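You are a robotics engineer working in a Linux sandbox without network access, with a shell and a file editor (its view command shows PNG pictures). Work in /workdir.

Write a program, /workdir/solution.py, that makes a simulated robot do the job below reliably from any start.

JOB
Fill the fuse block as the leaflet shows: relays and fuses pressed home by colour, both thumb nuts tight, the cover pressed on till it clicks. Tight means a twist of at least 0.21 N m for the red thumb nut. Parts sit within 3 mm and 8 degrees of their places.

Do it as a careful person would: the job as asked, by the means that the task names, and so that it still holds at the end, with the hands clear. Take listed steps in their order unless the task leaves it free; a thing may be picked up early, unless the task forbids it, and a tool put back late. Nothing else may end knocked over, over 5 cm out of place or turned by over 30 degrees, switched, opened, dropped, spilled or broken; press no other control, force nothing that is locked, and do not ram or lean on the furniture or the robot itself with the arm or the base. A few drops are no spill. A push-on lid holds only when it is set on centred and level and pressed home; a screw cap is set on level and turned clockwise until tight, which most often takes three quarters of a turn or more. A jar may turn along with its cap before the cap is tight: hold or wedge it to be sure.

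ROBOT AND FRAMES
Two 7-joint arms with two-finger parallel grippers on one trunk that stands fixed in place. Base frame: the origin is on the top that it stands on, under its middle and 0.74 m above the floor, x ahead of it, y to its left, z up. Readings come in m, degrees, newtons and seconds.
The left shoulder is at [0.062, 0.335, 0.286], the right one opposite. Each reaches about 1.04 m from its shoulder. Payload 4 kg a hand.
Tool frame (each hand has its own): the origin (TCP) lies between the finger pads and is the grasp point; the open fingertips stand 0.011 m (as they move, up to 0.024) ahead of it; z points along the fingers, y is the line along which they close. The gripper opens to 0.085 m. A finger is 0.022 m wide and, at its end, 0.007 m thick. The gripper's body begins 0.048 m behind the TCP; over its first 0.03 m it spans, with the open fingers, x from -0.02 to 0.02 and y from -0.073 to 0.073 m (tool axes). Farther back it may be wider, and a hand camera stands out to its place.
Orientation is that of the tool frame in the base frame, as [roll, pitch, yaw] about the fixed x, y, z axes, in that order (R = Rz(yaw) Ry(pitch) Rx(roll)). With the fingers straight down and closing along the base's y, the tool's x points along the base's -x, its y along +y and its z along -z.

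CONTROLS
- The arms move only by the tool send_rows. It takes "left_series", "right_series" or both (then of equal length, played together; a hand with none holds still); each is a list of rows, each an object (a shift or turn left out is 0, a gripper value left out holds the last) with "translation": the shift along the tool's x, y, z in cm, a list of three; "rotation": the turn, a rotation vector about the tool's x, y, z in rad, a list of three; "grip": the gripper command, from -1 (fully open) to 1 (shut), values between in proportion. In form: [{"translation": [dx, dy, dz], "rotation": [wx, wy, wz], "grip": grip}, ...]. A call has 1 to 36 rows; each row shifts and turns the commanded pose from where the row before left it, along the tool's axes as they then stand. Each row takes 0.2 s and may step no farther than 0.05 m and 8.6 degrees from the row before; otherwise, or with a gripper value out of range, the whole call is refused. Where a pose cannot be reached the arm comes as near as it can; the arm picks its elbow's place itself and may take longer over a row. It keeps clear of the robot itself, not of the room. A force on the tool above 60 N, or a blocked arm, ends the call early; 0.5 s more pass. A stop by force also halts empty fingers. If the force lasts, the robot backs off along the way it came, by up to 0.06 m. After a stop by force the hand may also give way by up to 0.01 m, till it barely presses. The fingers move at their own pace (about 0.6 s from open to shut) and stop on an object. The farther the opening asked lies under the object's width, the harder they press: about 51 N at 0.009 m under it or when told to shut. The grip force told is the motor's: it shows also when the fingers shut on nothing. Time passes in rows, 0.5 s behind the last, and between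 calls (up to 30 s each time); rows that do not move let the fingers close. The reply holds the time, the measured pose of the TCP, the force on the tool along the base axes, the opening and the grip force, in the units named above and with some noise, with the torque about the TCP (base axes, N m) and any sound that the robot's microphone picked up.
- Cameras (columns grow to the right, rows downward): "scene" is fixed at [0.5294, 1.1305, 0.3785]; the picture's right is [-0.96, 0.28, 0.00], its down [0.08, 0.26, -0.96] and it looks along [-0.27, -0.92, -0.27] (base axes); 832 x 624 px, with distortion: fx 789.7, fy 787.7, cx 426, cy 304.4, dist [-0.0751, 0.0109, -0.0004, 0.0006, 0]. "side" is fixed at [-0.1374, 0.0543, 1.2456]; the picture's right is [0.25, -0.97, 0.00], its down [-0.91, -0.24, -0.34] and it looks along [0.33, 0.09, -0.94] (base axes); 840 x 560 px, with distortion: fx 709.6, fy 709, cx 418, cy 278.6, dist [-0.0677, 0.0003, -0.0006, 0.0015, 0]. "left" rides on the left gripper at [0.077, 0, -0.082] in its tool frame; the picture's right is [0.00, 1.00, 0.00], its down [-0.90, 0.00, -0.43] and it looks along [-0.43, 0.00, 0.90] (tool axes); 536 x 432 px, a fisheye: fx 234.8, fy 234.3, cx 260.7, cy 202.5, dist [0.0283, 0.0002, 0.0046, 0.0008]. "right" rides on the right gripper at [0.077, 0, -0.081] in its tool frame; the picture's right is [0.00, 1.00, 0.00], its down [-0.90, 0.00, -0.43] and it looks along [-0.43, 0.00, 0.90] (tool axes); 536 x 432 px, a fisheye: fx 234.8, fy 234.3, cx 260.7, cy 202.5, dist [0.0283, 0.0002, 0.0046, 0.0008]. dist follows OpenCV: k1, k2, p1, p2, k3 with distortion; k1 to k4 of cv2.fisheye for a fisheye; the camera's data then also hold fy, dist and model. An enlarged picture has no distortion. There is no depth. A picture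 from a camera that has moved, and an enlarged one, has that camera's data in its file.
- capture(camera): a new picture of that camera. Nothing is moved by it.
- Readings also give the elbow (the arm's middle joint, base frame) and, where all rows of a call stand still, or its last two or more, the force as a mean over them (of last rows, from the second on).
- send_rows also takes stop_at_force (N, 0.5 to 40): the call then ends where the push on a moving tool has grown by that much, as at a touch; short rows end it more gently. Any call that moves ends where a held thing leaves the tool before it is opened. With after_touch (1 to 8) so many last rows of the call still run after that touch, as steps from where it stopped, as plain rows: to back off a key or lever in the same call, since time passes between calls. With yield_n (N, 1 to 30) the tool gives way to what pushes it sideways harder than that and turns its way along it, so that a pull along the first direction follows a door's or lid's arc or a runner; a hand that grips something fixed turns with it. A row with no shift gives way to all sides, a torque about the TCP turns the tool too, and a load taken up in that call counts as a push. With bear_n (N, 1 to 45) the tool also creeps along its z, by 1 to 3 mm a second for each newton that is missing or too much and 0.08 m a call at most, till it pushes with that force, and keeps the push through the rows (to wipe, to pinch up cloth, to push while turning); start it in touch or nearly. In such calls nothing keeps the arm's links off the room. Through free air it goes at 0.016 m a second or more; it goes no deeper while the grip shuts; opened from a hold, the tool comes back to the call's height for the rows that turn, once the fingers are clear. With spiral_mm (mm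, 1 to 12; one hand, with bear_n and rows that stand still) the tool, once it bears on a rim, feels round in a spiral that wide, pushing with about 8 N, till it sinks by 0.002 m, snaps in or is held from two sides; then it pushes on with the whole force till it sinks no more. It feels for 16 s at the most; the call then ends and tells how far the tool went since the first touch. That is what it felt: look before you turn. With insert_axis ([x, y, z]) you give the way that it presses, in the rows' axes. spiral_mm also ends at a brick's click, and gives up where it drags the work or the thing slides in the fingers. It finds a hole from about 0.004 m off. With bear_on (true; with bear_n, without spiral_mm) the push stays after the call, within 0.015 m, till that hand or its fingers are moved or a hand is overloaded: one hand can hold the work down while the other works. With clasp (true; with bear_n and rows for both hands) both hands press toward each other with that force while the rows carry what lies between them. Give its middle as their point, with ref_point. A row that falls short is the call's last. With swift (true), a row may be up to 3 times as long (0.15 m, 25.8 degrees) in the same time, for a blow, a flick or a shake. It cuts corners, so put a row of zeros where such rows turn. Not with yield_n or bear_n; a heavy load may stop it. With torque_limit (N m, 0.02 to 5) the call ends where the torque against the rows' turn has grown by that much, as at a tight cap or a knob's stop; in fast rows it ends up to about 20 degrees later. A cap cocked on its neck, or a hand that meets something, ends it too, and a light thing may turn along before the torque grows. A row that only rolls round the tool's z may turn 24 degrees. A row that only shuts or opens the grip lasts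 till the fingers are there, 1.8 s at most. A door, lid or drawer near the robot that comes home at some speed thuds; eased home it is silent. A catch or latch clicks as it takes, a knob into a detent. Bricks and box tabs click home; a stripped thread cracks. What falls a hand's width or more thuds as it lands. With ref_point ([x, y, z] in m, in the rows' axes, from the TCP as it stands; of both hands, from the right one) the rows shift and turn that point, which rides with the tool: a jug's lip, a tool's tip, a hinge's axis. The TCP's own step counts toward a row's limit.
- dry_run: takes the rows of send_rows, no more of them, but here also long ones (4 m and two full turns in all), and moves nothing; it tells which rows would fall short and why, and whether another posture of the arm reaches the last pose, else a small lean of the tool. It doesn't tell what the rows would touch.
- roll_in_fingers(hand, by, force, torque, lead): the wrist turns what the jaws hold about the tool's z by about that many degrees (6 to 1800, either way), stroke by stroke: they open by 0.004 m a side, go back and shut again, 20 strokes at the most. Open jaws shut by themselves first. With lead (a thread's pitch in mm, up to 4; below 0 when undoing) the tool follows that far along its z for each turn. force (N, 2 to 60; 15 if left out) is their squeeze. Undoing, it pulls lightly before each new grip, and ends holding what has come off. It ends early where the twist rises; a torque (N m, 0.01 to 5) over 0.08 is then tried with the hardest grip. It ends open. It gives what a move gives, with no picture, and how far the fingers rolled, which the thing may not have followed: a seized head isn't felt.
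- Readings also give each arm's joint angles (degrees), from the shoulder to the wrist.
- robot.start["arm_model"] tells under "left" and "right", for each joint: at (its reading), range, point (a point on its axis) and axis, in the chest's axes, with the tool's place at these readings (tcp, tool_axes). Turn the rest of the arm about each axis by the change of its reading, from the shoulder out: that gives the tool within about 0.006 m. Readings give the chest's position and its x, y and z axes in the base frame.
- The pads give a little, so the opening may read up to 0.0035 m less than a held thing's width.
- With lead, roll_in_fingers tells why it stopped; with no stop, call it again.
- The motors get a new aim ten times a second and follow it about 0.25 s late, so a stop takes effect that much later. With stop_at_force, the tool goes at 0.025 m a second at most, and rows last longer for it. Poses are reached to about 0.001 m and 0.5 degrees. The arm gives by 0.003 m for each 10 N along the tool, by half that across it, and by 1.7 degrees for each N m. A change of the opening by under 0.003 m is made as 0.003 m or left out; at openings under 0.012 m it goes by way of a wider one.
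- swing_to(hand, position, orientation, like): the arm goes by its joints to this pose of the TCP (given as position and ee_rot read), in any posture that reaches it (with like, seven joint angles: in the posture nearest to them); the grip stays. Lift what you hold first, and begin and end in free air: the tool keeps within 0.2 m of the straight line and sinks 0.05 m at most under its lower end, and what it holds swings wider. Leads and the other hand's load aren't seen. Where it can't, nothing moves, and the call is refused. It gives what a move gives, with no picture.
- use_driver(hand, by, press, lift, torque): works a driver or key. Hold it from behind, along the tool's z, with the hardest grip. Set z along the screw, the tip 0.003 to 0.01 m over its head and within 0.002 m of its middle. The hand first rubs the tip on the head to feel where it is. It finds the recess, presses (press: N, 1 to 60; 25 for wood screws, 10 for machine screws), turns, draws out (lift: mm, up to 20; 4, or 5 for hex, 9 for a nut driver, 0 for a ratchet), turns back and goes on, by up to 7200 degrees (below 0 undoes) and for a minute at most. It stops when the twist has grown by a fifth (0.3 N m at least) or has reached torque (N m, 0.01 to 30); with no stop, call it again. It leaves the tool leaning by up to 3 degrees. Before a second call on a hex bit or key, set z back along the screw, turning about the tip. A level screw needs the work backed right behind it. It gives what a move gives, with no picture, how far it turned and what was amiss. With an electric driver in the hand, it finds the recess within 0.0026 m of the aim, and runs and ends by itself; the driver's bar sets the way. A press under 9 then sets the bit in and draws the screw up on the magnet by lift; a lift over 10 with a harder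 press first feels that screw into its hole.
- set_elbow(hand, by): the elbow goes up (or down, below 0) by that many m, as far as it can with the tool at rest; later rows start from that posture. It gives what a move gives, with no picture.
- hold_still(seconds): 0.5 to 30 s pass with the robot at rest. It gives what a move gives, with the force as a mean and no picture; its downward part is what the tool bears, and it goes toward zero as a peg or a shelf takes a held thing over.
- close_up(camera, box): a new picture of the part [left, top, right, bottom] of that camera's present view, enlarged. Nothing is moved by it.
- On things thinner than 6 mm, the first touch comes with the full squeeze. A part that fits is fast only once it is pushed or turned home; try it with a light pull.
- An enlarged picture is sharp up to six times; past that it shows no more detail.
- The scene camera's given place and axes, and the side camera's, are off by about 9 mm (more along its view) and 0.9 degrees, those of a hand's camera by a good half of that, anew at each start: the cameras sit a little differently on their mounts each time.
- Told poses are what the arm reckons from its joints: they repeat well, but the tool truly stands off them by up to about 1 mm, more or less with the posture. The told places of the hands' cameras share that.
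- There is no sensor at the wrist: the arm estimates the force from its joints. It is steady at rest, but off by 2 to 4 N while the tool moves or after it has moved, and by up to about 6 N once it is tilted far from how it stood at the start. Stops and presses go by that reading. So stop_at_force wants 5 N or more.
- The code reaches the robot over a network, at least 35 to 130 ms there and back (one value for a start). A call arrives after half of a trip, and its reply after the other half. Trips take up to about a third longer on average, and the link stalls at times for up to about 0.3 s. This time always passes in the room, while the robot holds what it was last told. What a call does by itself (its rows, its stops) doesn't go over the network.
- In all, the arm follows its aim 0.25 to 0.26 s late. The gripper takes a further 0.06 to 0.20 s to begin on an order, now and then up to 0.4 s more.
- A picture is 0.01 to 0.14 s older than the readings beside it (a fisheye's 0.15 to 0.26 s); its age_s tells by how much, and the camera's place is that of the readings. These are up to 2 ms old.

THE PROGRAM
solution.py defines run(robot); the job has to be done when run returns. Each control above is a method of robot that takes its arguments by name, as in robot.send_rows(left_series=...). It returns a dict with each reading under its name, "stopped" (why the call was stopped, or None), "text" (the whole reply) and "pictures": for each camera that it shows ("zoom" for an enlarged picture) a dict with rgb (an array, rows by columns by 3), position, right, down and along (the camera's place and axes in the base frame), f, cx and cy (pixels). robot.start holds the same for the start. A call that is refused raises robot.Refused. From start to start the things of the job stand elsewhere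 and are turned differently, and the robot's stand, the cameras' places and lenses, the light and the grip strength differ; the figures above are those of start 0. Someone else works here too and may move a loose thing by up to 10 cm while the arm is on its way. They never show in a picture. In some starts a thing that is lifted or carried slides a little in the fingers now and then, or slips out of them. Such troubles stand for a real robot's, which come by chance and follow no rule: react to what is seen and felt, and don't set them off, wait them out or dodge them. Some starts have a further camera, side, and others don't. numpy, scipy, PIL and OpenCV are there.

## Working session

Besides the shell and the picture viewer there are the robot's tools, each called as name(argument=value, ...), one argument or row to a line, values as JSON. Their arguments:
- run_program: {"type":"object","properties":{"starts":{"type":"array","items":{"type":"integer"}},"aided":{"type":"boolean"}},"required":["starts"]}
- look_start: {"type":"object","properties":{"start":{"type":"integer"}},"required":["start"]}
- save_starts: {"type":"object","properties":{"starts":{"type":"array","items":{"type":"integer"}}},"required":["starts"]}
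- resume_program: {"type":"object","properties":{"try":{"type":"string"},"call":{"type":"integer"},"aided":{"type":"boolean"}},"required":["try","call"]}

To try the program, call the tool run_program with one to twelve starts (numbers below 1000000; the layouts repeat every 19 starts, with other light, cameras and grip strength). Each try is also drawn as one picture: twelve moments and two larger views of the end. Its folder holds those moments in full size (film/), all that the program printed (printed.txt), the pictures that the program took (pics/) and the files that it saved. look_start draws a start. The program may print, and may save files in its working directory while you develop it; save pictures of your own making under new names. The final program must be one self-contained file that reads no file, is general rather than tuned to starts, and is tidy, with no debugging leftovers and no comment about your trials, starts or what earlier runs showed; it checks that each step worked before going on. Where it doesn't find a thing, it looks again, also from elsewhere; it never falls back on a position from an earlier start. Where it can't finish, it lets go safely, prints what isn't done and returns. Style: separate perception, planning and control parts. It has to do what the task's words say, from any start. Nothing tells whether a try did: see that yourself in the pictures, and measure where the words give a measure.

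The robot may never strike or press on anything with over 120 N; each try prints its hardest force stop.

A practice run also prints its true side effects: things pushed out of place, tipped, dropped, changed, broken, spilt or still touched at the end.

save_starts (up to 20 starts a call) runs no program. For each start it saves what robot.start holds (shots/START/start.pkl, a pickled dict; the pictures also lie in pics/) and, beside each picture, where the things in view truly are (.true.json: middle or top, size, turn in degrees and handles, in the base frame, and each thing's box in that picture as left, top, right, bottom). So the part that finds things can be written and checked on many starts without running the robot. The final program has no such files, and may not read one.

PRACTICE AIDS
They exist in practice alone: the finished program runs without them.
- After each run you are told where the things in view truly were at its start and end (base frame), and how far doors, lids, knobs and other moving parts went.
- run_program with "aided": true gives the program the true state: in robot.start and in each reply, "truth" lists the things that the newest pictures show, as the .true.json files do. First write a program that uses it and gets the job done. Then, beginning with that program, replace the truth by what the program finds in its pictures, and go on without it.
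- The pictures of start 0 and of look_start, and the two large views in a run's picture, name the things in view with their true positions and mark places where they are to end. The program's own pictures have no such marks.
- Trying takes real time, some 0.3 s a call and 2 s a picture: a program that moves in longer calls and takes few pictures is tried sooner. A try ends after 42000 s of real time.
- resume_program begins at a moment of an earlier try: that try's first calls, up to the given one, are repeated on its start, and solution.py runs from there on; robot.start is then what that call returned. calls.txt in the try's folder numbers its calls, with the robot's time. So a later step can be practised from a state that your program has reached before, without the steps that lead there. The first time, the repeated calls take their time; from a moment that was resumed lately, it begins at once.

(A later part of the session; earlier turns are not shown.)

```bash
cd /workdir && ls -la && cat base.py kin.py kin2.py
```

```text
total 156
drwxr-xr-x  7 agent agent  4096 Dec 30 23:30 .
drwxr-xr-x 22 root  root   4096 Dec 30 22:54 ..
-rw-r--r--  1 agent agent  1942 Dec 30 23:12 ba0.py
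-rw-r--r--  1 agent agent  2240 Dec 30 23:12 ba1.py
-rw-r--r--  1 agent agent  1052 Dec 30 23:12 ba2.py
-rw-r--r--  1 agent agent 17950 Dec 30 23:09 ba_res.pkl
-rw-r--r--  1 agent agent 22312 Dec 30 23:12 ba_views.pkl
-rw-r--r--  1 agent agent  3085 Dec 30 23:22 base.py
-rw-r--r--  1 agent agent   320 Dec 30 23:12 cal14.npy
-rw-r--r--  1 agent agent   799 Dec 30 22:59 dump.py
-rw-r--r--  1 agent agent  1191 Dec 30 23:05 kin.py
-rw-r--r--  1 agent agent  3457 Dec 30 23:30 kin2.py
-rw-r--r--  1 agent agent  5452 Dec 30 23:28 meas.py
-rw-r--r--  1 agent agent  1959 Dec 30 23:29 meas2.py
-rw-r--r--  1 agent agent  2222 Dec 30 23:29 meas3.py
-rw-r--r--  1 agent agent   378 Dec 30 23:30 meas4.py
-rw-r--r--  1 agent agent   436 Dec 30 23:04 mont.py
drwxr-xr-x  2 agent agent  4096 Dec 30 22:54 pics
drwxr-xr-x  9 agent agent  4096 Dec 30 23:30 runs
drwxr-xr-x 21 agent agent  4096 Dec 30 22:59 shots
-rw-r--r--  1 agent agent   423 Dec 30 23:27 showv.py
-rw-r--r--  1 agent agent 10385 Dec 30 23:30 solution.py
drwxr-xr-x  3 agent agent  4096 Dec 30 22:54 start0
-rw-r--r--  1 agent agent  1956 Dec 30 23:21 sweep.py
-rw-r--r--  1 agent agent   950 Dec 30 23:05 t1.py
drwxr-xr-x  2 agent agent  4096 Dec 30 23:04 v
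import numpy as np, cv2, pickle, time
from scipy.spatial.transform import Rotation as Rot
def rpy(r): return Rot.from_euler('xyz', r, degrees=True).as_matrix()
def to_rpy(R): return [float(v) for v in Rot.from_matrix(R).as_euler('xyz', degrees=True)]
def Rz(d): return Rot.from_euler('z', d, degrees=True).as_matrix()
def Ry(d): return Rot.from_euler('y', d, degrees=True).as_matrix()
def Rx(d): return Rot.from_euler('x', d, degrees=True).as_matrix()
DOWN = np.diag([-1., 1., -1.])
class Ex:
    def __init__(s, robot):
        s.r = robot; s.last = robot.start; s.n=0; s.loud=False
    def pose(s, h):
        return np.array(s.last[h+'_position']), rpy(s.last[h+'_ee_rot'])
    def rows(s, p0, R0, p1, R1, step=0.04, ang=8.0, grip=None):
        rv = Rot.from_matrix(R0.T @ R1).as_rotvec()
        n = int(max(1, np.ceil(np.linalg.norm(p1-p0)/step), np.ceil(np.degrees(np.linalg.norm(rv))/ang)))
        out = []; R = R0
        for i in range(n):
            row = {'translation': [float(v) for v in R.T @ (p1-p0)/n*100], 'rotation': [float(v) for v in rv/n]}
            if grip is not None: row['grip'] = grip
            out.append(row); R = R @ Rot.from_rotvec(rv/n).as_matrix()
        return out
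    def send(s, h, rows, **k):
        for i in range(0, len(rows), 36):
            s.last = s.r.send_rows(**{h+'_series': rows[i:i+36]}, **k)
            if s.last['stopped']: print('STOP', s.last['stopped']); break
        return s.last
    def go(s, h, p, R=None, step=0.04, ang=8.0, grip=None, **k):
        p0, R0 = s.pose(h)
        if R is None: R = R0
        s.send(h, s.rows(p0, R0, np.array(p, float), R, step, ang, grip), **k)
        p1, R1 = s.pose(h)
        if np.linalg.norm(p1-p)>0.002 or s.loud: print('go', h, np.round(p,4), 'err', np.round((p1-p)*1000,1), 'ang %.2f' % np.degrees(np.linalg.norm(Rot.from_matrix(R1.T@R).as_rotvec())), 'F', s.last[h+'_force'], 'open', s.last[h+'_opening'], 'j', s.last[h+'_joint angles'])
        return s.last
    def grip(s, h, g, n=1):
        s.send(h, [{'grip': g}]*n)
        print('grip', h, g, s.last[h+'_opening'], s.last[h+'_gripper_force'])
    def cap(s, c):
        return s.r.capture(camera=c)['pictures'][c]
    def zoom(s, c, box):
        r = s.r.close_up(camera=c, box=[int(v) for v in box])
        return r['pictures']['zoom']
    def campose(s, h):
        p, R = s.pose(h)
        cam = s.r.start['pictures'][h]
        p0 = np.array(s.r.start[h+'_position']); R0 = rpy(s.r.start[h+'_ee_rot'])
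        A = np.array([cam['right'], cam['down'], cam['along']]).T
        return p + R @ R0.T @ (cam['position']-p0), R @ R0.T @ A, cam
    def pix(s, h, P):
        c, A, cam = s.campose(h)
        v = (np.array(P)-c) @ A
        r = np.hypot(v[0], v[1]); th = np.arctan2(r, v[2]); k = cam['dist']
        d = th*(1+k[0]*th**2+k[1]*th**4+k[2]*th**6+k[3]*th**8)
        return np.array([cam['cx']+cam['f']*d*v[0]/r, cam['cy']+cam['fy']*d*v[1]/r])
    def zoom_at(s, h, P, half=45):
        u = s.pix(h, P)
        return s.zoom(h, [max(0,u[0]-half), max(0,u[1]-half), min(535,u[0]+half), min(431,u[1]+half)])
class Kinematics:
    """One arm as a chain of joint axes, in the base frame."""

    def __init__(self, model, chest, chest_axes):
        frame = np.array(chest_axes, float).T
        self.at = np.radians(model['at'])
        self.low, self.high = np.radians(model['range']).T
        self.points = np.array(model['point']) @ frame.T + chest
        axes = np.array(model['axis']) @ frame.T
        self.axes = axes / np.linalg.norm(axes, axis=1, keepdims=True)
        self.tcp = frame @ model['tcp'] + chest
        self.tool = Rot.from_matrix(frame @ np.array(model['tool_axes']).T).as_matrix()
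        self.cross = [np.cross(np.eye(3), a) for a in self.axes]

    def forward(self, q):
        """Tool position and axes, and every joint's point and axis."""
        R, t = np.eye(3), np.zeros(3)
        points, axes = np.empty((7, 3)), np.empty((7, 3))
        for i, (K, turn) in enumerate(zip(self.cross, q - self.at)):
            points[i], axes[i] = R @ self.points[i] + t, R @ self.axes[i]
            R = R @ (np.eye(3) + np.sin(turn) * K + (1 - np.cos(turn)) * K @ K)
            t = points[i] - R @ self.points[i]
        return R @ self.tcp + t, R @ self.tool, points, axes
def wrap(a): return (a + np.pi) % (2*np.pi) - np.pi
def rz(a): c,s=np.cos(a),np.sin(a); return np.array([[c,-s,0],[s,c,0],[0,0,1.]])
def ry(a): c,s=np.cos(a),np.sin(a); return np.array([[c,0,s],[0,1.,0],[-s,0,c]])
class IK(Kinematics):
    def __init__(s,*a):
        super().__init__(*a)
        tcp,s.R0,P,A=s.forward(np.zeros(7))
        s.sign=np.sign(A[:,2]*(np.arange(7)%2==0)+A[:,1]*(np.arange(7)%2==1))
        s.shoulder=np.r_[P[0,:2],P[1,2]]; s.l1=P[3,2]-P[1,2]; s.l2=P[5,2]-P[3,2]; s.l3=tcp[2]-P[5,2]
    def sols(s,p,R,q3):
        W=p-R[:,2]*s.l3-s.shoulder
        c4=(W@W-s.l1**2-s.l2**2)/(2*s.l1*s.l2)
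        if abs(c4)>1: return []
        q4=np.arccos(c4); a,b,c=rz(q3)@[s.l2*np.sin(q4),0,s.l1+s.l2*c4]
        if abs(W[2])>np.hypot(a,c): return []
        q2=np.arccos(W[2]/np.hypot(a,c))-np.arctan2(a,c)
        q1=np.arctan2(W[1],W[0])-np.arctan2(b,a*np.cos(q2)+c*np.sin(q2))
        M=(rz(q1)@ry(q2)@rz(q3)@ry(q4)).T@R@s.R0.T
        q5,q6,q7=np.arctan2(M[1,2],M[0,2]),np.arccos(np.clip(M[2,2],-1,1)),np.arctan2(M[2,1],-M[2,0])
        return [wrap(np.array([q1,q2,q3,q4,*w])*s.sign) for w in ((q5,q6,q7),(q5+np.pi,-q6,q7+np.pi))]
    def best(s,p,R):
        best=None
        for q3 in np.radians(np.arange(-60,61,10)):
            for q in s.sols(np.array(p,float),R,q3):
                m=np.degrees(np.minimum(q-s.low,s.high-q))
                if m.min()<1: continue
                cost=abs(np.degrees(q3))/10+np.sum(np.maximum(0,20-m))/2+(q[5]<0)*3
                if best is None or cost<best[0]: best=(cost,q)
class Ex2(Ex):
    def __init__(s,robot):
        super().__init__(robot); st=robot.start
        s.K={h:IK(st['arm_model'][h],np.array(st['chest position']),st['chest axes']) for h in('left','right')}
    def swing(s,h,p,R):
        q=s.K[h].best(p,R)
        if q is None: print('no posture',h,p); return
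        t0=s.last['t']
        try: s.last=s.r.swing_to(hand=h,position=[float(v) for v in p],orientation=to_rpy(R),like=[float(v) for v in np.degrees(q)])
        except s.r.Refused as e: print('REFUSED',e); return
        p1,R1=s.pose(h)
        print('swing',h,np.round(p,3),'err',np.round((p1-p)*1000,1),'dt %.1f'%(s.last['t']-t0),'like',np.round(np.degrees(q)),'got',s.last[h+'_joint angles'],s.last['stopped'])
        return True
def tool(yaw,tilt=0): return Rz(yaw)@DOWN@Ry(tilt)
def settle(e,h,n=2): e.send(h,[{}]*n)
def views(e,h,name,P,specs,half,data):
    P=np.array(P,float)
    for yaw,tilt,d in specs:
        R=tool(yaw,tilt); ax=R@[-0.3,0,0.95]
        p=P-ax*d-R@[0.077,0,-0.082]
        if e.K[h].best(p,R) is None: print('skip',name,yaw,tilt); continue
        p0,R0=e.pose(h)
        if p0[2]<0.2: e.go(h,[p0[0],p0[1],0.2])
        if not e.swing(h,[p[0],p[1],max(p[2],0.2)],R): continue
        e.go(h,p,R); settle(e,h,2)
        for k,hf in enumerate(half): data.append((name,e.zoom_at(h,P,hf),e.pose(h),e.last[h+'_opening']))
def G(w): return float(np.clip(1-w/0.0425,-1,1))
def tip(w): return 0.0105+np.sqrt(0.0571**2-(w/2-0.0049)**2)-0.043
def extra(r):
    skip=('t:','left_ee','right_','left_joint','left_elbow','chest','left joints','left_wrist')
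    return ' | '.join(l for l in r['text'].split('\n') if not l.startswith(skip))
def fine(e,h,p,R,tol=0.0004,n=4):
    e.go(h,p,R)
    for k in range(n):
        p1,R1=e.pose(h)
        if np.linalg.norm(p1-p)<tol: break
        e.go(h,p,R)
    print('  fine',k,np.round((e.pose(h)[0]-p)*1000,1))
```

```bash
cd /workdir && cat solution.py | tail -120; ls runs runs/008_start14; cat runs/008_start14/printed.txt | cut -c1-260 | head -150
```

```text
        for i, (K, turn) in enumerate(zip(self.cross, q - self.at)):
            points[i], axes[i] = R @ self.points[i] + t, R @ self.axes[i]
            R = R @ (np.eye(3) + np.sin(turn) * K + (1 - np.cos(turn)) * K @ K)
            t = points[i] - R @ self.points[i]
        return R @ self.tcp + t, R @ self.tool, points, axes
def wrap(a): return (a + np.pi) % (2*np.pi) - np.pi
def rz(a): c,s=np.cos(a),np.sin(a); return np.array([[c,-s,0],[s,c,0],[0,0,1.]])
def ry(a): c,s=np.cos(a),np.sin(a); return np.array([[c,0,s],[0,1.,0],[-s,0,c]])
class IK(Kinematics):
    def __init__(s,*a):
        super().__init__(*a)
        tcp,s.R0,P,A=s.forward(np.zeros(7))
        s.sign=np.sign(A[:,2]*(np.arange(7)%2==0)+A[:,1]*(np.arange(7)%2==1))
        s.shoulder=np.r_[P[0,:2],P[1,2]]; s.l1=P[3,2]-P[1,2]; s.l2=P[5,2]-P[3,2]; s.l3=tcp[2]-P[5,2]
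    def sols(s,p,R,q3):
        W=p-R[:,2]*s.l3-s.shoulder
        c4=(W@W-s.l1**2-s.l2**2)/(2*s.l1*s.l2)
        if abs(c4)>1: return []
        q4=np.arccos(c4); a,b,c=rz(q3)@[s.l2*np.sin(q4),0,s.l1+s.l2*c4]
        if abs(W[2])>np.hypot(a,c): return []
        q2=np.arccos(W[2]/np.hypot(a,c))-np.arctan2(a,c)
        q1=np.arctan2(W[1],W[0])-np.arctan2(b,a*np.cos(q2)+c*np.sin(q2))
        M=(rz(q1)@ry(q2)@rz(q3)@ry(q4)).T@R@s.R0.T
        q5,q6,q7=np.arctan2(M[1,2],M[0,2]),np.arccos(np.clip(M[2,2],-1,1)),np.arctan2(M[2,1],-M[2,0])
        return [wrap(np.array([q1,q2,q3,q4,*w])*s.sign) for w in ((q5,q6,q7),(q5+np.pi,-q6,q7+np.pi))]
    def best(s,p,R):
        best=None
        for q3 in np.radians(np.arange(-60,61,10)):
            for q in s.sols(np.array(p,float),R,q3):
                m=np.degrees(np.minimum(q-s.low,s.high-q))
                if m.min()<1: continue
                cost=abs(np.degrees(q3))/10+np.sum(np.maximum(0,20-m))/2+(q[5]<0)*3
                if best is None or cost<best[0]: best=(cost,q)
class Ex2(Ex):
    def __init__(s,robot):
        super().__init__(robot); st=robot.start
        s.K={h:IK(st['arm_model'][h],np.array(st['chest position']),st['chest axes']) for h in('left','right')}
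    def swing(s,h,p,R):
        q=s.K[h].best(p,R)
        if q is None: print('no posture',h,p); return
        t0=s.last['t']
        try: s.last=s.r.swing_to(hand=h,position=[float(v) for v in p],orientation=to_rpy(R),like=[float(v) for v in np.degrees(q)])
        except s.r.Refused as e: print('REFUSED',e); return
        p1,R1=s.pose(h)
        print('swing',h,np.round(p,3),'err',np.round((p1-p)*1000,1),'dt %.1f'%(s.last['t']-t0),'like',np.round(np.degrees(q)),'got',s.last[h+'_joint angles'],s.last['stopped'])
        return True
def tool(yaw,tilt=0): return Rz(yaw)@DOWN@Ry(tilt)
def settle(e,h,n=2): e.send(h,[{}]*n)
def views(e,h,name,P,specs,half,data):
    P=np.array(P,float)
    for yaw,tilt,d in specs:
        R=tool(yaw,tilt); ax=R@[-0.3,0,0.95]
        p=P-ax*d-R@[0.077,0,-0.082]
        if e.K[h].best(p,R) is None: print('skip',name,yaw,tilt); continue
        p0,R0=e.pose(h)
        if p0[2]<0.2: e.go(h,[p0[0],p0[1],0.2])
        if not e.swing(h,[p[0],p[1],max(p[2],0.2)],R): continue
        e.go(h,p,R); settle(e,h,2)
        for k,hf in enumerate(half): data.append((name,e.zoom_at(h,P,hf),e.pose(h),e.last[h+'_opening']))
def G(w): return float(np.clip(1-w/0.0425,-1,1))
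def tip(w): return 0.0105+np.sqrt(0.0571**2-(w/2-0.0049)**2)-0.043
def extra(r):
    skip=('t:','left_ee','right_','left_joint','left_elbow','chest','left joints','left_wrist')
    return ' | '.join(l for l in r['text'].split('\n') if not l.startswith(skip))
def fine(e,h,p,R,tol=0.0004,n=4):
    e.go(h,p,R)
    for k in range(n):
        p1,R1=e.pose(h)
        if np.linalg.norm(p1-p)<tol: break
        e.go(h,p,R)
    print('  fine',k,np.round((e.pose(h)[0]-p)*1000,1))
def run(robot):
    e = Ex2(robot); h='left'
    Rb=Rz(-90.18); ob=np.array([0.35799,0.23982,0])
    def B(x,y,z): return ob+Rb@np.array([x,y,z])/1000
    up=np.array([0,0,1.])
    e.swing('right',[0.35,-0.55,0.33],tool(90))
    e.swing('left',[0.33,-0.1,0.30],tool(90))
    def pick(P,R,w,depth):
        P=np.array(P); g=P+up*(tip(w)-depth)
        e.go(h,[*g[:2],0.13],R,grip=G(w+0.012)); fine(e,h,g,R)
        e.grip(h,1); print('  ',extra(e.last)); off=e.pose(h)[0]-P
        e.go(h,g+up*0.09,R); print('  ',extra(e.last))
        return off
    def put(T,R,hover,force,dx=(0,0),spiral=3):
        T=T+[dx[0]/1000,dx[1]/1000,0]
        e.go(h,T+up*(hover+0.03),R); fine(e,h,T+up*hover,R); settle(e,h)
        e.zoom_at(h,T-up*0.025,60)
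        t0=e.last['t']
        e.send(h,[{}]*10,bear_n=force,**({'spiral_mm':spiral} if spiral else {}))
        print('  PUT dt %.1f'%(e.last['t']-t0),'off',np.round((e.pose(h)[0]-T)*1000,1),extra(e.last))
        e.zoom_at(h,T-up*0.025,60)
    def pull(w):
        p,R=e.pose(h)
        e.send(h,[{'translation':[0,0,-0.05]}]*3+[{}]*3); print('  PULL',np.round((e.pose(h)[0]-p)*1000,1),extra(e.last))
    def release(w):
        e.grip(h,G(w+0.008)); p,R=e.pose(h); e.go(h,p+up*0.06); settle(e,h); e.zoom_at(h,p-up*0.03,50); e.go(h,[*p[:2],0.15])
    R=tool(90-0.18)
    print('MAIN'); off=pick([0.3329,-0.1557,0.034],tool(90),0.0165,0.009)
    put(B(80.45,-81,50)+off,R,0.020,8); release(0.0165)
    print('NUT'); off=pick([0.172,-0.1573,0.018],tool(90),0.0277,0.009)
    put(B(55.2,-81,63)+off,R,0.020,8)
    for k in range(3):
        t0=e.last['t']
        e.last=robot.roll_in_fingers(hand=h,by=1800,force=15,torque=0.3,lead=1.25); print('  ROLL dt %.1f'%(e.last['t']-t0),extra(e.last)); print(e.last['text'])
        settle(e,h); e.zoom_at(h,B(55.2,-81,55),60)
        if 'twist' in e.last['text'] or k==1: break
    release(0.03)
    p,_=e.pose(h); e.swing(h,[*p[:2],0.2],R)
    print('RELAY'); off=pick([0.383,-0.072,0.043],tool(90),0.028,0.016)
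    put(B(47.5,0,73)+off,R,0.013,30); pull(0.028); release(0.028)
    print('RELAY2'); off=pick([0.383,-0.120,0.043],tool(90),0.028,0.016)
    put(B(0,0,73)+off,R,0.013,30,(1.5,1)); pull(0.028); release(0.028)
    print('MAXI'); off=pick([0.325,-0.014,0.0396],tool(90),0.009,0.012)
    put(B(13.95,-58.3,71)+off,R,0.0146,30); pull(0.009); release(0.009)
    print('BLADE'); off=pick([0.269,-0.026,0.0302],tool(90),0.005,0.008)
    put(B(21,-95.05,55.6)+off,R,0.0085,30); pull(0.005); release(0.005)
    print('BLADE2'); off=pick([0.269,-0.113,0.0302],tool(90),0.005,0.008)
    put(B(-4.8,-95.05,55.6)+off,R,0.0085,30,(1.5,0)); pull(0.005); release(0.005)
runs:
002_start14
003_start14
004_start14
005_start14
006_start14
007_start14
008_start14

runs/008_start14:
calls.txt
film
film.png
pics
printed.txt
solution.py
swing right [ 0.35 -0.55  0.33] err [0.2 0.  0.5] dt 10.1 like [-37.   8.   0.  94.   0.  78. -53.] got [-33.4, 7.5, 4.7, 94.1, -0.7, 78.4, -51.7] None
swing left [ 0.33 -0.1   0.3 ] err [-0.3  0.   0. ] dt 6.2 like [58. 28.  0. 71. -0. 81. 32.] got [56.4, 27.9, -2.3, 71.0, 1.1, 81.0, 31.4] None
MAIN
  fine 3 [ 0.2  1.1 -0. ]
grip left 1 0.0166 53.9
   left_position: [0.3331, -0.1547, 0.0496] | left_force: [0.4, 1.8, -2.4] | left_mean force: [0.35, 1.74, -2.38] | left_opening: 0.0166 | left_gripper_force: 53.9
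   left_position: [0.3327, -0.1559, 0.1408] | left_force: [-0.4, 2.2, -2.0] | left_opening: 0.0166 | left_gripper_force: 54.4
  fine 3 [-0.3  0.2 -0.4]
STOP stopped in row 10 (left hand): it sank and bears again, or is held from two sides; the commanded pose is now the measured one
  PUT dt 6.7 off [-0.4 -0.9  1.2] left_position: [0.2765, 0.1597, 0.0668] | left_force: [0.3, 1.7, -0.1] | left_mean force: [0.55, 0.43, 5.26] | left_opening: 0.0166 | left_gripper_force: 53.5 | the left tool went since the first touch: [-0.0001, -0.001, -0.00
grip left 0.42352941176470593 0.025 0.2
NUT
  fine 0 [ 0.   0.1 -0.3]
grip left 1 0.0275 53.5
   left_position: [0.1722, -0.1571, 0.0337] | left_force: [-0.4, 1.9, -0.5] | left_mean force: [-0.04, 1.89, -0.56] | left_opening: 0.0275 | left_gripper_force: 53.5
   left_position: [0.1718, -0.1575, 0.1232] | left_force: [0.8, 0.5, -1.3] | left_opening: 0.0275 | left_gripper_force: 53.9
go left [0.277  0.1851 0.1287] err [-2.1  1.   0.4] ang 0.10 F [0.1, 0.0, -1.6] open 0.0275 j [29.1, 11.4, -5.2, 134.5, 2.0, 34.2, 54.3]
  fine 0 [ 0.3 -0.1 -0. ]
  PUT dt 18.0 off [-0.4 -1.   7.9] left_position: [0.2766, 0.1841, 0.0866] | left_force: [4.1, 7.0, 9.7] | left_mean force: [0.87, 0.69, 6.23] | left_opening: 0.0275 | left_gripper_force: 53.7 | the left tool went since the first touch: [-0.0002, -0.0001, -0.0
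  ROLL dt 61.7 left_position: [0.2763, 0.1847, 0.0841] | left_force: [1.3, 1.3, -0.5] | left_mean force: [0.8, 1.1, -1.23] | left_opening: 0.0413 | left_gripper_force: 0.0 | fingers rolled: 900.0 | strokes: 6
t: 133.0
left_position: [0.2763, 0.1847, 0.0841]
left_ee_rot: [179.1, -0.1, 88.9]
left_force: [1.3, 1.3, -0.5]
left_mean force: [0.8, 1.1, -1.23]
left_wrist_torque: [-0.11, 0.08, -0.12]
left_opening: 0.0413
left_gripper_force: 0.0
left_joint angles: [-15.7, 43.1, -74.2, 137.0, 62.3, 49.0, 167.1]
left_elbow: [0.33, 0.416, 0.597]
right_position: [0.3502, -0.5499, 0.3304]
right_ee_rot: [-179.9, 0.0, -89.8]
right_force: [1.2, 0.3, -0.2]
right_mean force: [1.2, 0.33, -0.15]
right_wrist_torque: [-0.1, 0.38, 0.06]
right_opening: 0.0851
right_gripper_force: 0.1
right_joint angles: [-33.3, 7.5, 4.7, 94.1, -0.7, 78.4, -51.7]
right_elbow: [0.1029, -0.365, 0.703]
chest position: [-0.0001, 0.0, 0.2858]
chest axes: [[1.0, 0.0, 0.0], [0.0, 1.0, 0.0], [0.0, 0.0, 1.0]]
fingers rolled: 900.0
strokes: 6
  ROLL dt 59.4 left_position: [0.2765, 0.1843, 0.0821] | left_force: [0.2, 1.7, -0.4] | left_mean force: [0.39, 1.39, -0.36] | left_opening: 0.0413 | left_gripper_force: 0.1 | fingers rolled: 720.0 | strokes: 5
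t: 193.3
left_position: [0.2765, 0.1843, 0.0821]
left_ee_rot: [179.2, -0.2, 88.2]
left_force: [0.2, 1.7, -0.4]
left_mean force: [0.39, 1.39, -0.36]
left_wrist_torque: [-0.22, -0.07, 0.04]
left_opening: 0.0413
left_gripper_force: 0.1
left_joint angles: [-15.9, 44.9, -75.5, 137.0, 63.6, 50.7, 166.2]
left_elbow: [0.3391, 0.4201, 0.5878]
right_position: [0.3502, -0.55, 0.3304]
right_ee_rot: [-179.9, 0.0, -89.8]
right_force: [1.3, 0.2, 0.1]
right_mean force: [1.26, 0.24, 0.07]
right_wrist_torque: [-0.1, 0.39, 0.05]
right_opening: 0.0851
right_gripper_force: 0.1
right_joint angles: [-33.3, 7.5, 4.8, 94.1, -0.7, 78.4, -51.7]
right_elbow: [0.1029, -0.365, 0.703]
chest position: [-0.0001, 0.0, 0.2858]
chest axes: [[1.0, 0.0, 0.0], [0.0, 1.0, 0.0], [0.0, 0.0, 1.0]]
fingers rolled: 720.0
strokes: 5
grip left 0.10588235294117654 0.0381 0.1
swing left [0.277 0.184 0.2  ] err [-0.2  0.1 -0.2] dt 6.4 like [ 34.   2.   0. 127.  -0.  51.  56.] got [28.1, 2.4, -6.0, 126.3, 0.7, 51.3, 55.8] None
RELAY
  fine 3 [-0.4  0.2 -1. ]
grip left 1 0.0282 54.3
   left_position: [0.3824, -0.0719, 0.0512] | left_force: [-0.8, 1.2, 0.8] | left_mean force: [-0.8, 1.26, -0.59] | left_opening: 0.0282 | left_gripper_force: 54.3
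   left_position: [0.3827, -0.0718, 0.1405] | left_force: [0.2, 0.8, -2.0] | left_opening: 0.0282 | left_gripper_force: 54.4
  fine 0 [-0.1  0.1 -0.2]
STOP stopped in row 10 (left hand): it sank and bears again, or is held from two sides; the commanded pose is now the measured one
  PUT dt 12.0 off [ 1.5 -2.2  0.4] left_position: [0.3587, 0.1902, 0.0816] | left_force: [-0.7, 1.1, -0.8] | left_mean force: [0.02, 0.91, 9.19] | left_opening: 0.0282 | left_gripper_force: 53.7 | the left tool went since the first touch: [0.0002, -0.0015, -0.
  PULL [0. 0. 0.] left_position: [0.3587, 0.1902, 0.0816] | left_force: [-0.2, 0.8, -4.3] | left_mean force: [-0.15, 0.87, -4.19] | left_opening: 0.0282 | left_gripper_force: 54.3
grip left 0.15294117647058825 0.0365 0.0
RELAY2
  fine 3 [-0.4 -0.2 -0.9]
grip left 1 0.0282 53.7
   left_position: [0.3826, -0.1202, 0.0501] | left_force: [1.2, 1.6, -1.1] | left_mean force: [1.12, 1.69, -1.33] | left_opening: 0.0282 | left_gripper_force: 53.7
   left_position: [0.3827, -0.1195, 0.1416] | left_force: [0.0, 1.2, -0.7] | left_opening: 0.0282 | left_gripper_force: 53.8
  fine 1 [-0.1 -0.   0.2]
STOP stopped in row 10 (left hand): it sank and bears again, or is held from two sides; the commanded pose is now the measured one
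  PUT dt 6.0 off [-0.4 -1.   0.5] left_position: [0.3587, 0.2396, 0.0806] | left_force: [0.5, 1.4, 0.4] | left_mean force: [-1.0, 0.7, 10.72] | left_opening: 0.0282 | left_gripper_force: 53.3 | the left tool went since the first touch: [-0.0013, -0.0014, -0.01
  PULL [0. 0. 0.] left_position: [0.3587, 0.2396, 0.0806] | left_force: [0.7, 1.0, -3.6] | left_mean force: [0.8, 1.03, -3.53] | left_opening: 0.0282 | left_gripper_force: 54.1
grip left 0.15294117647058825 0.0365 0.0
MAXI
  fine 3 [ 0.1 -0.7 -0.6]
grip left 1 0.009 53.3
   left_position: [0.3251, -0.0148, 0.0516] | left_force: [-0.2, 0.4, -0.2] | left_mean force: [-0.21, 0.46, -0.52] | left_opening: 0.009 | left_gripper_force: 53.3
   left_position: [0.3244, -0.0136, 0.1428] | left_force: [-0.4, 1.3, -1.8] | left_opening: 0.009 | left_gripper_force: 53.8
  fine 3 [-0.1  0.8  0.4]
STOP stopped in row 10 (left hand): it sank and bears again, or is held from two sides; the commanded pose is now the measured one
  PUT dt 4.0 off [ 0.2 -0.3  0.3] left_position: [0.2999, 0.225, 0.0833] | left_force: [1.7, 2.3, 1.5] | left_mean force: [-0.5, 1.34, 10.42] | left_opening: 0.009 | left_gripper_force: 53.6 | the left tool went since the first touch: [0.0002, -0.0001, -0.0085
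  PULL [0. 0. 0.] left_position: [0.2999, 0.225, 0.0833] | left_force: [2.1, 2.1, -2.7] | left_mean force: [2.08, 2.16, -2.58] | left_opening: 0.009 | left_gripper_force: 53.6
grip left 0.6 0.0173 0.0
BLADE
  fine 0 [ 0.2 -0.1 -0. ]
grip left 1 0.0051 50.6
   left_position: [0.2693, -0.0262, 0.0466] | left_force: [0.1, 2.2, -1.0] | left_mean force: [0.13, 2.15, -1.0] | left_opening: 0.0051 | left_gripper_force: 50.6
   left_position: [0.2685, -0.0262, 0.1376] | left_force: [1.2, 0.7, -2.2] | left_opening: 0.0051 | left_gripper_force: 51.0
  fine 3 [ 0.1 -0.2 -0.9]
STOP stopped in row 10 (left hand): it sank and bears again, or is held from two sides; the commanded pose is now the measured one
  PUT dt 7.8 off [-0.4 -1.9  2. ] left_position: [0.2628, 0.217, 0.074] | left_force: [0.9, 2.2, -3.2] | left_mean force: [-0.12, 2.29, 7.01] | left_opening: 0.0051 | left_gripper_force: 50.9 | the left tool went since the first touch: [-0.0003, -0.0017, -0.00
  PULL [0. 0. 0.] left_position: [0.2628, 0.217, 0.074] | left_force: [0.9, 1.8, -9.0] | left_mean force: [1.05, 1.73, -8.97] | left_opening: 0.0051 | left_gripper_force: 50.7
grip left 0.6941176470588235 0.0128 0.1
go left [0.2628 0.217  0.134 ] err [-0.5  0.3  3.1] ang 0.10 F [0.5, 0.9, -2.0] open 0.0128 j [21.8, 8.1, -10.7, 136.7, 5.7, 36.7, 53.1]
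BLADE2
go left [ 0.269 -0.113  0.13 ] err [1.8 0.5 1. ] ang 0.22 F [-0.7, 0.9, -1.9] open 0.0166 j [55.7, 35.8, -13.8, 92.2, 10.2, 53.2, 16.7]
  fine 3 [ 0.3 -0.3  0.1]
grip left 1 0.0051 51.2
   left_position: [0.2693, -0.1133, 0.0467] | left_force: [-0.4, 0.4, -2.9] | left_mean force: [-0.42, 0.37, -2.76] | left_opening: 0.0051 | left_gripper_force: 51.2
   left_position: [0.2692, -0.1124, 0.1379] | left_force: [0.1, -0.5, -1.7] | left_opening: 0.0051 | left_gripper_force: 51.1
go left [0.2648 0.2446 0.1106] err [-3.1  0.8 -1.1] ang 0.47 F [1.1, 0.5, -2.3] open 0.0051 j [8.6, 11.4, -15.4, 142.1, 6.0, 27.2, 60.8]
  fine 3 [0.  0.8 0. ]
STOP stopped in row 10 (left hand): it sank and bears again, or is held from two sides; the commanded pose is now the measured one
  PUT dt 10.9 off [-2.   0.2  4.2] left_position: [0.2628, 0.2448, 0.0763] | left_force: [0.3, 1.7, 0.8] | left_mean force: [-0.03, 1.51, 9.53] | left_opening: 0.0051 | left_gripper_force: 50.8 | the left tool went since the first touch: [-0.0022, -0.0006, -0.
  PULL [0. 0. 0.] left_position: [0.2628, 0.2448, 0.0763] | left_force: [0.2, 1.4, -2.8] | left_mean force: [0.31, 1.39, -2.82] | left_opening: 0.0051 | left_gripper_force: 51.0
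grip left 0.6941176470588235 0.0128 0.0
```

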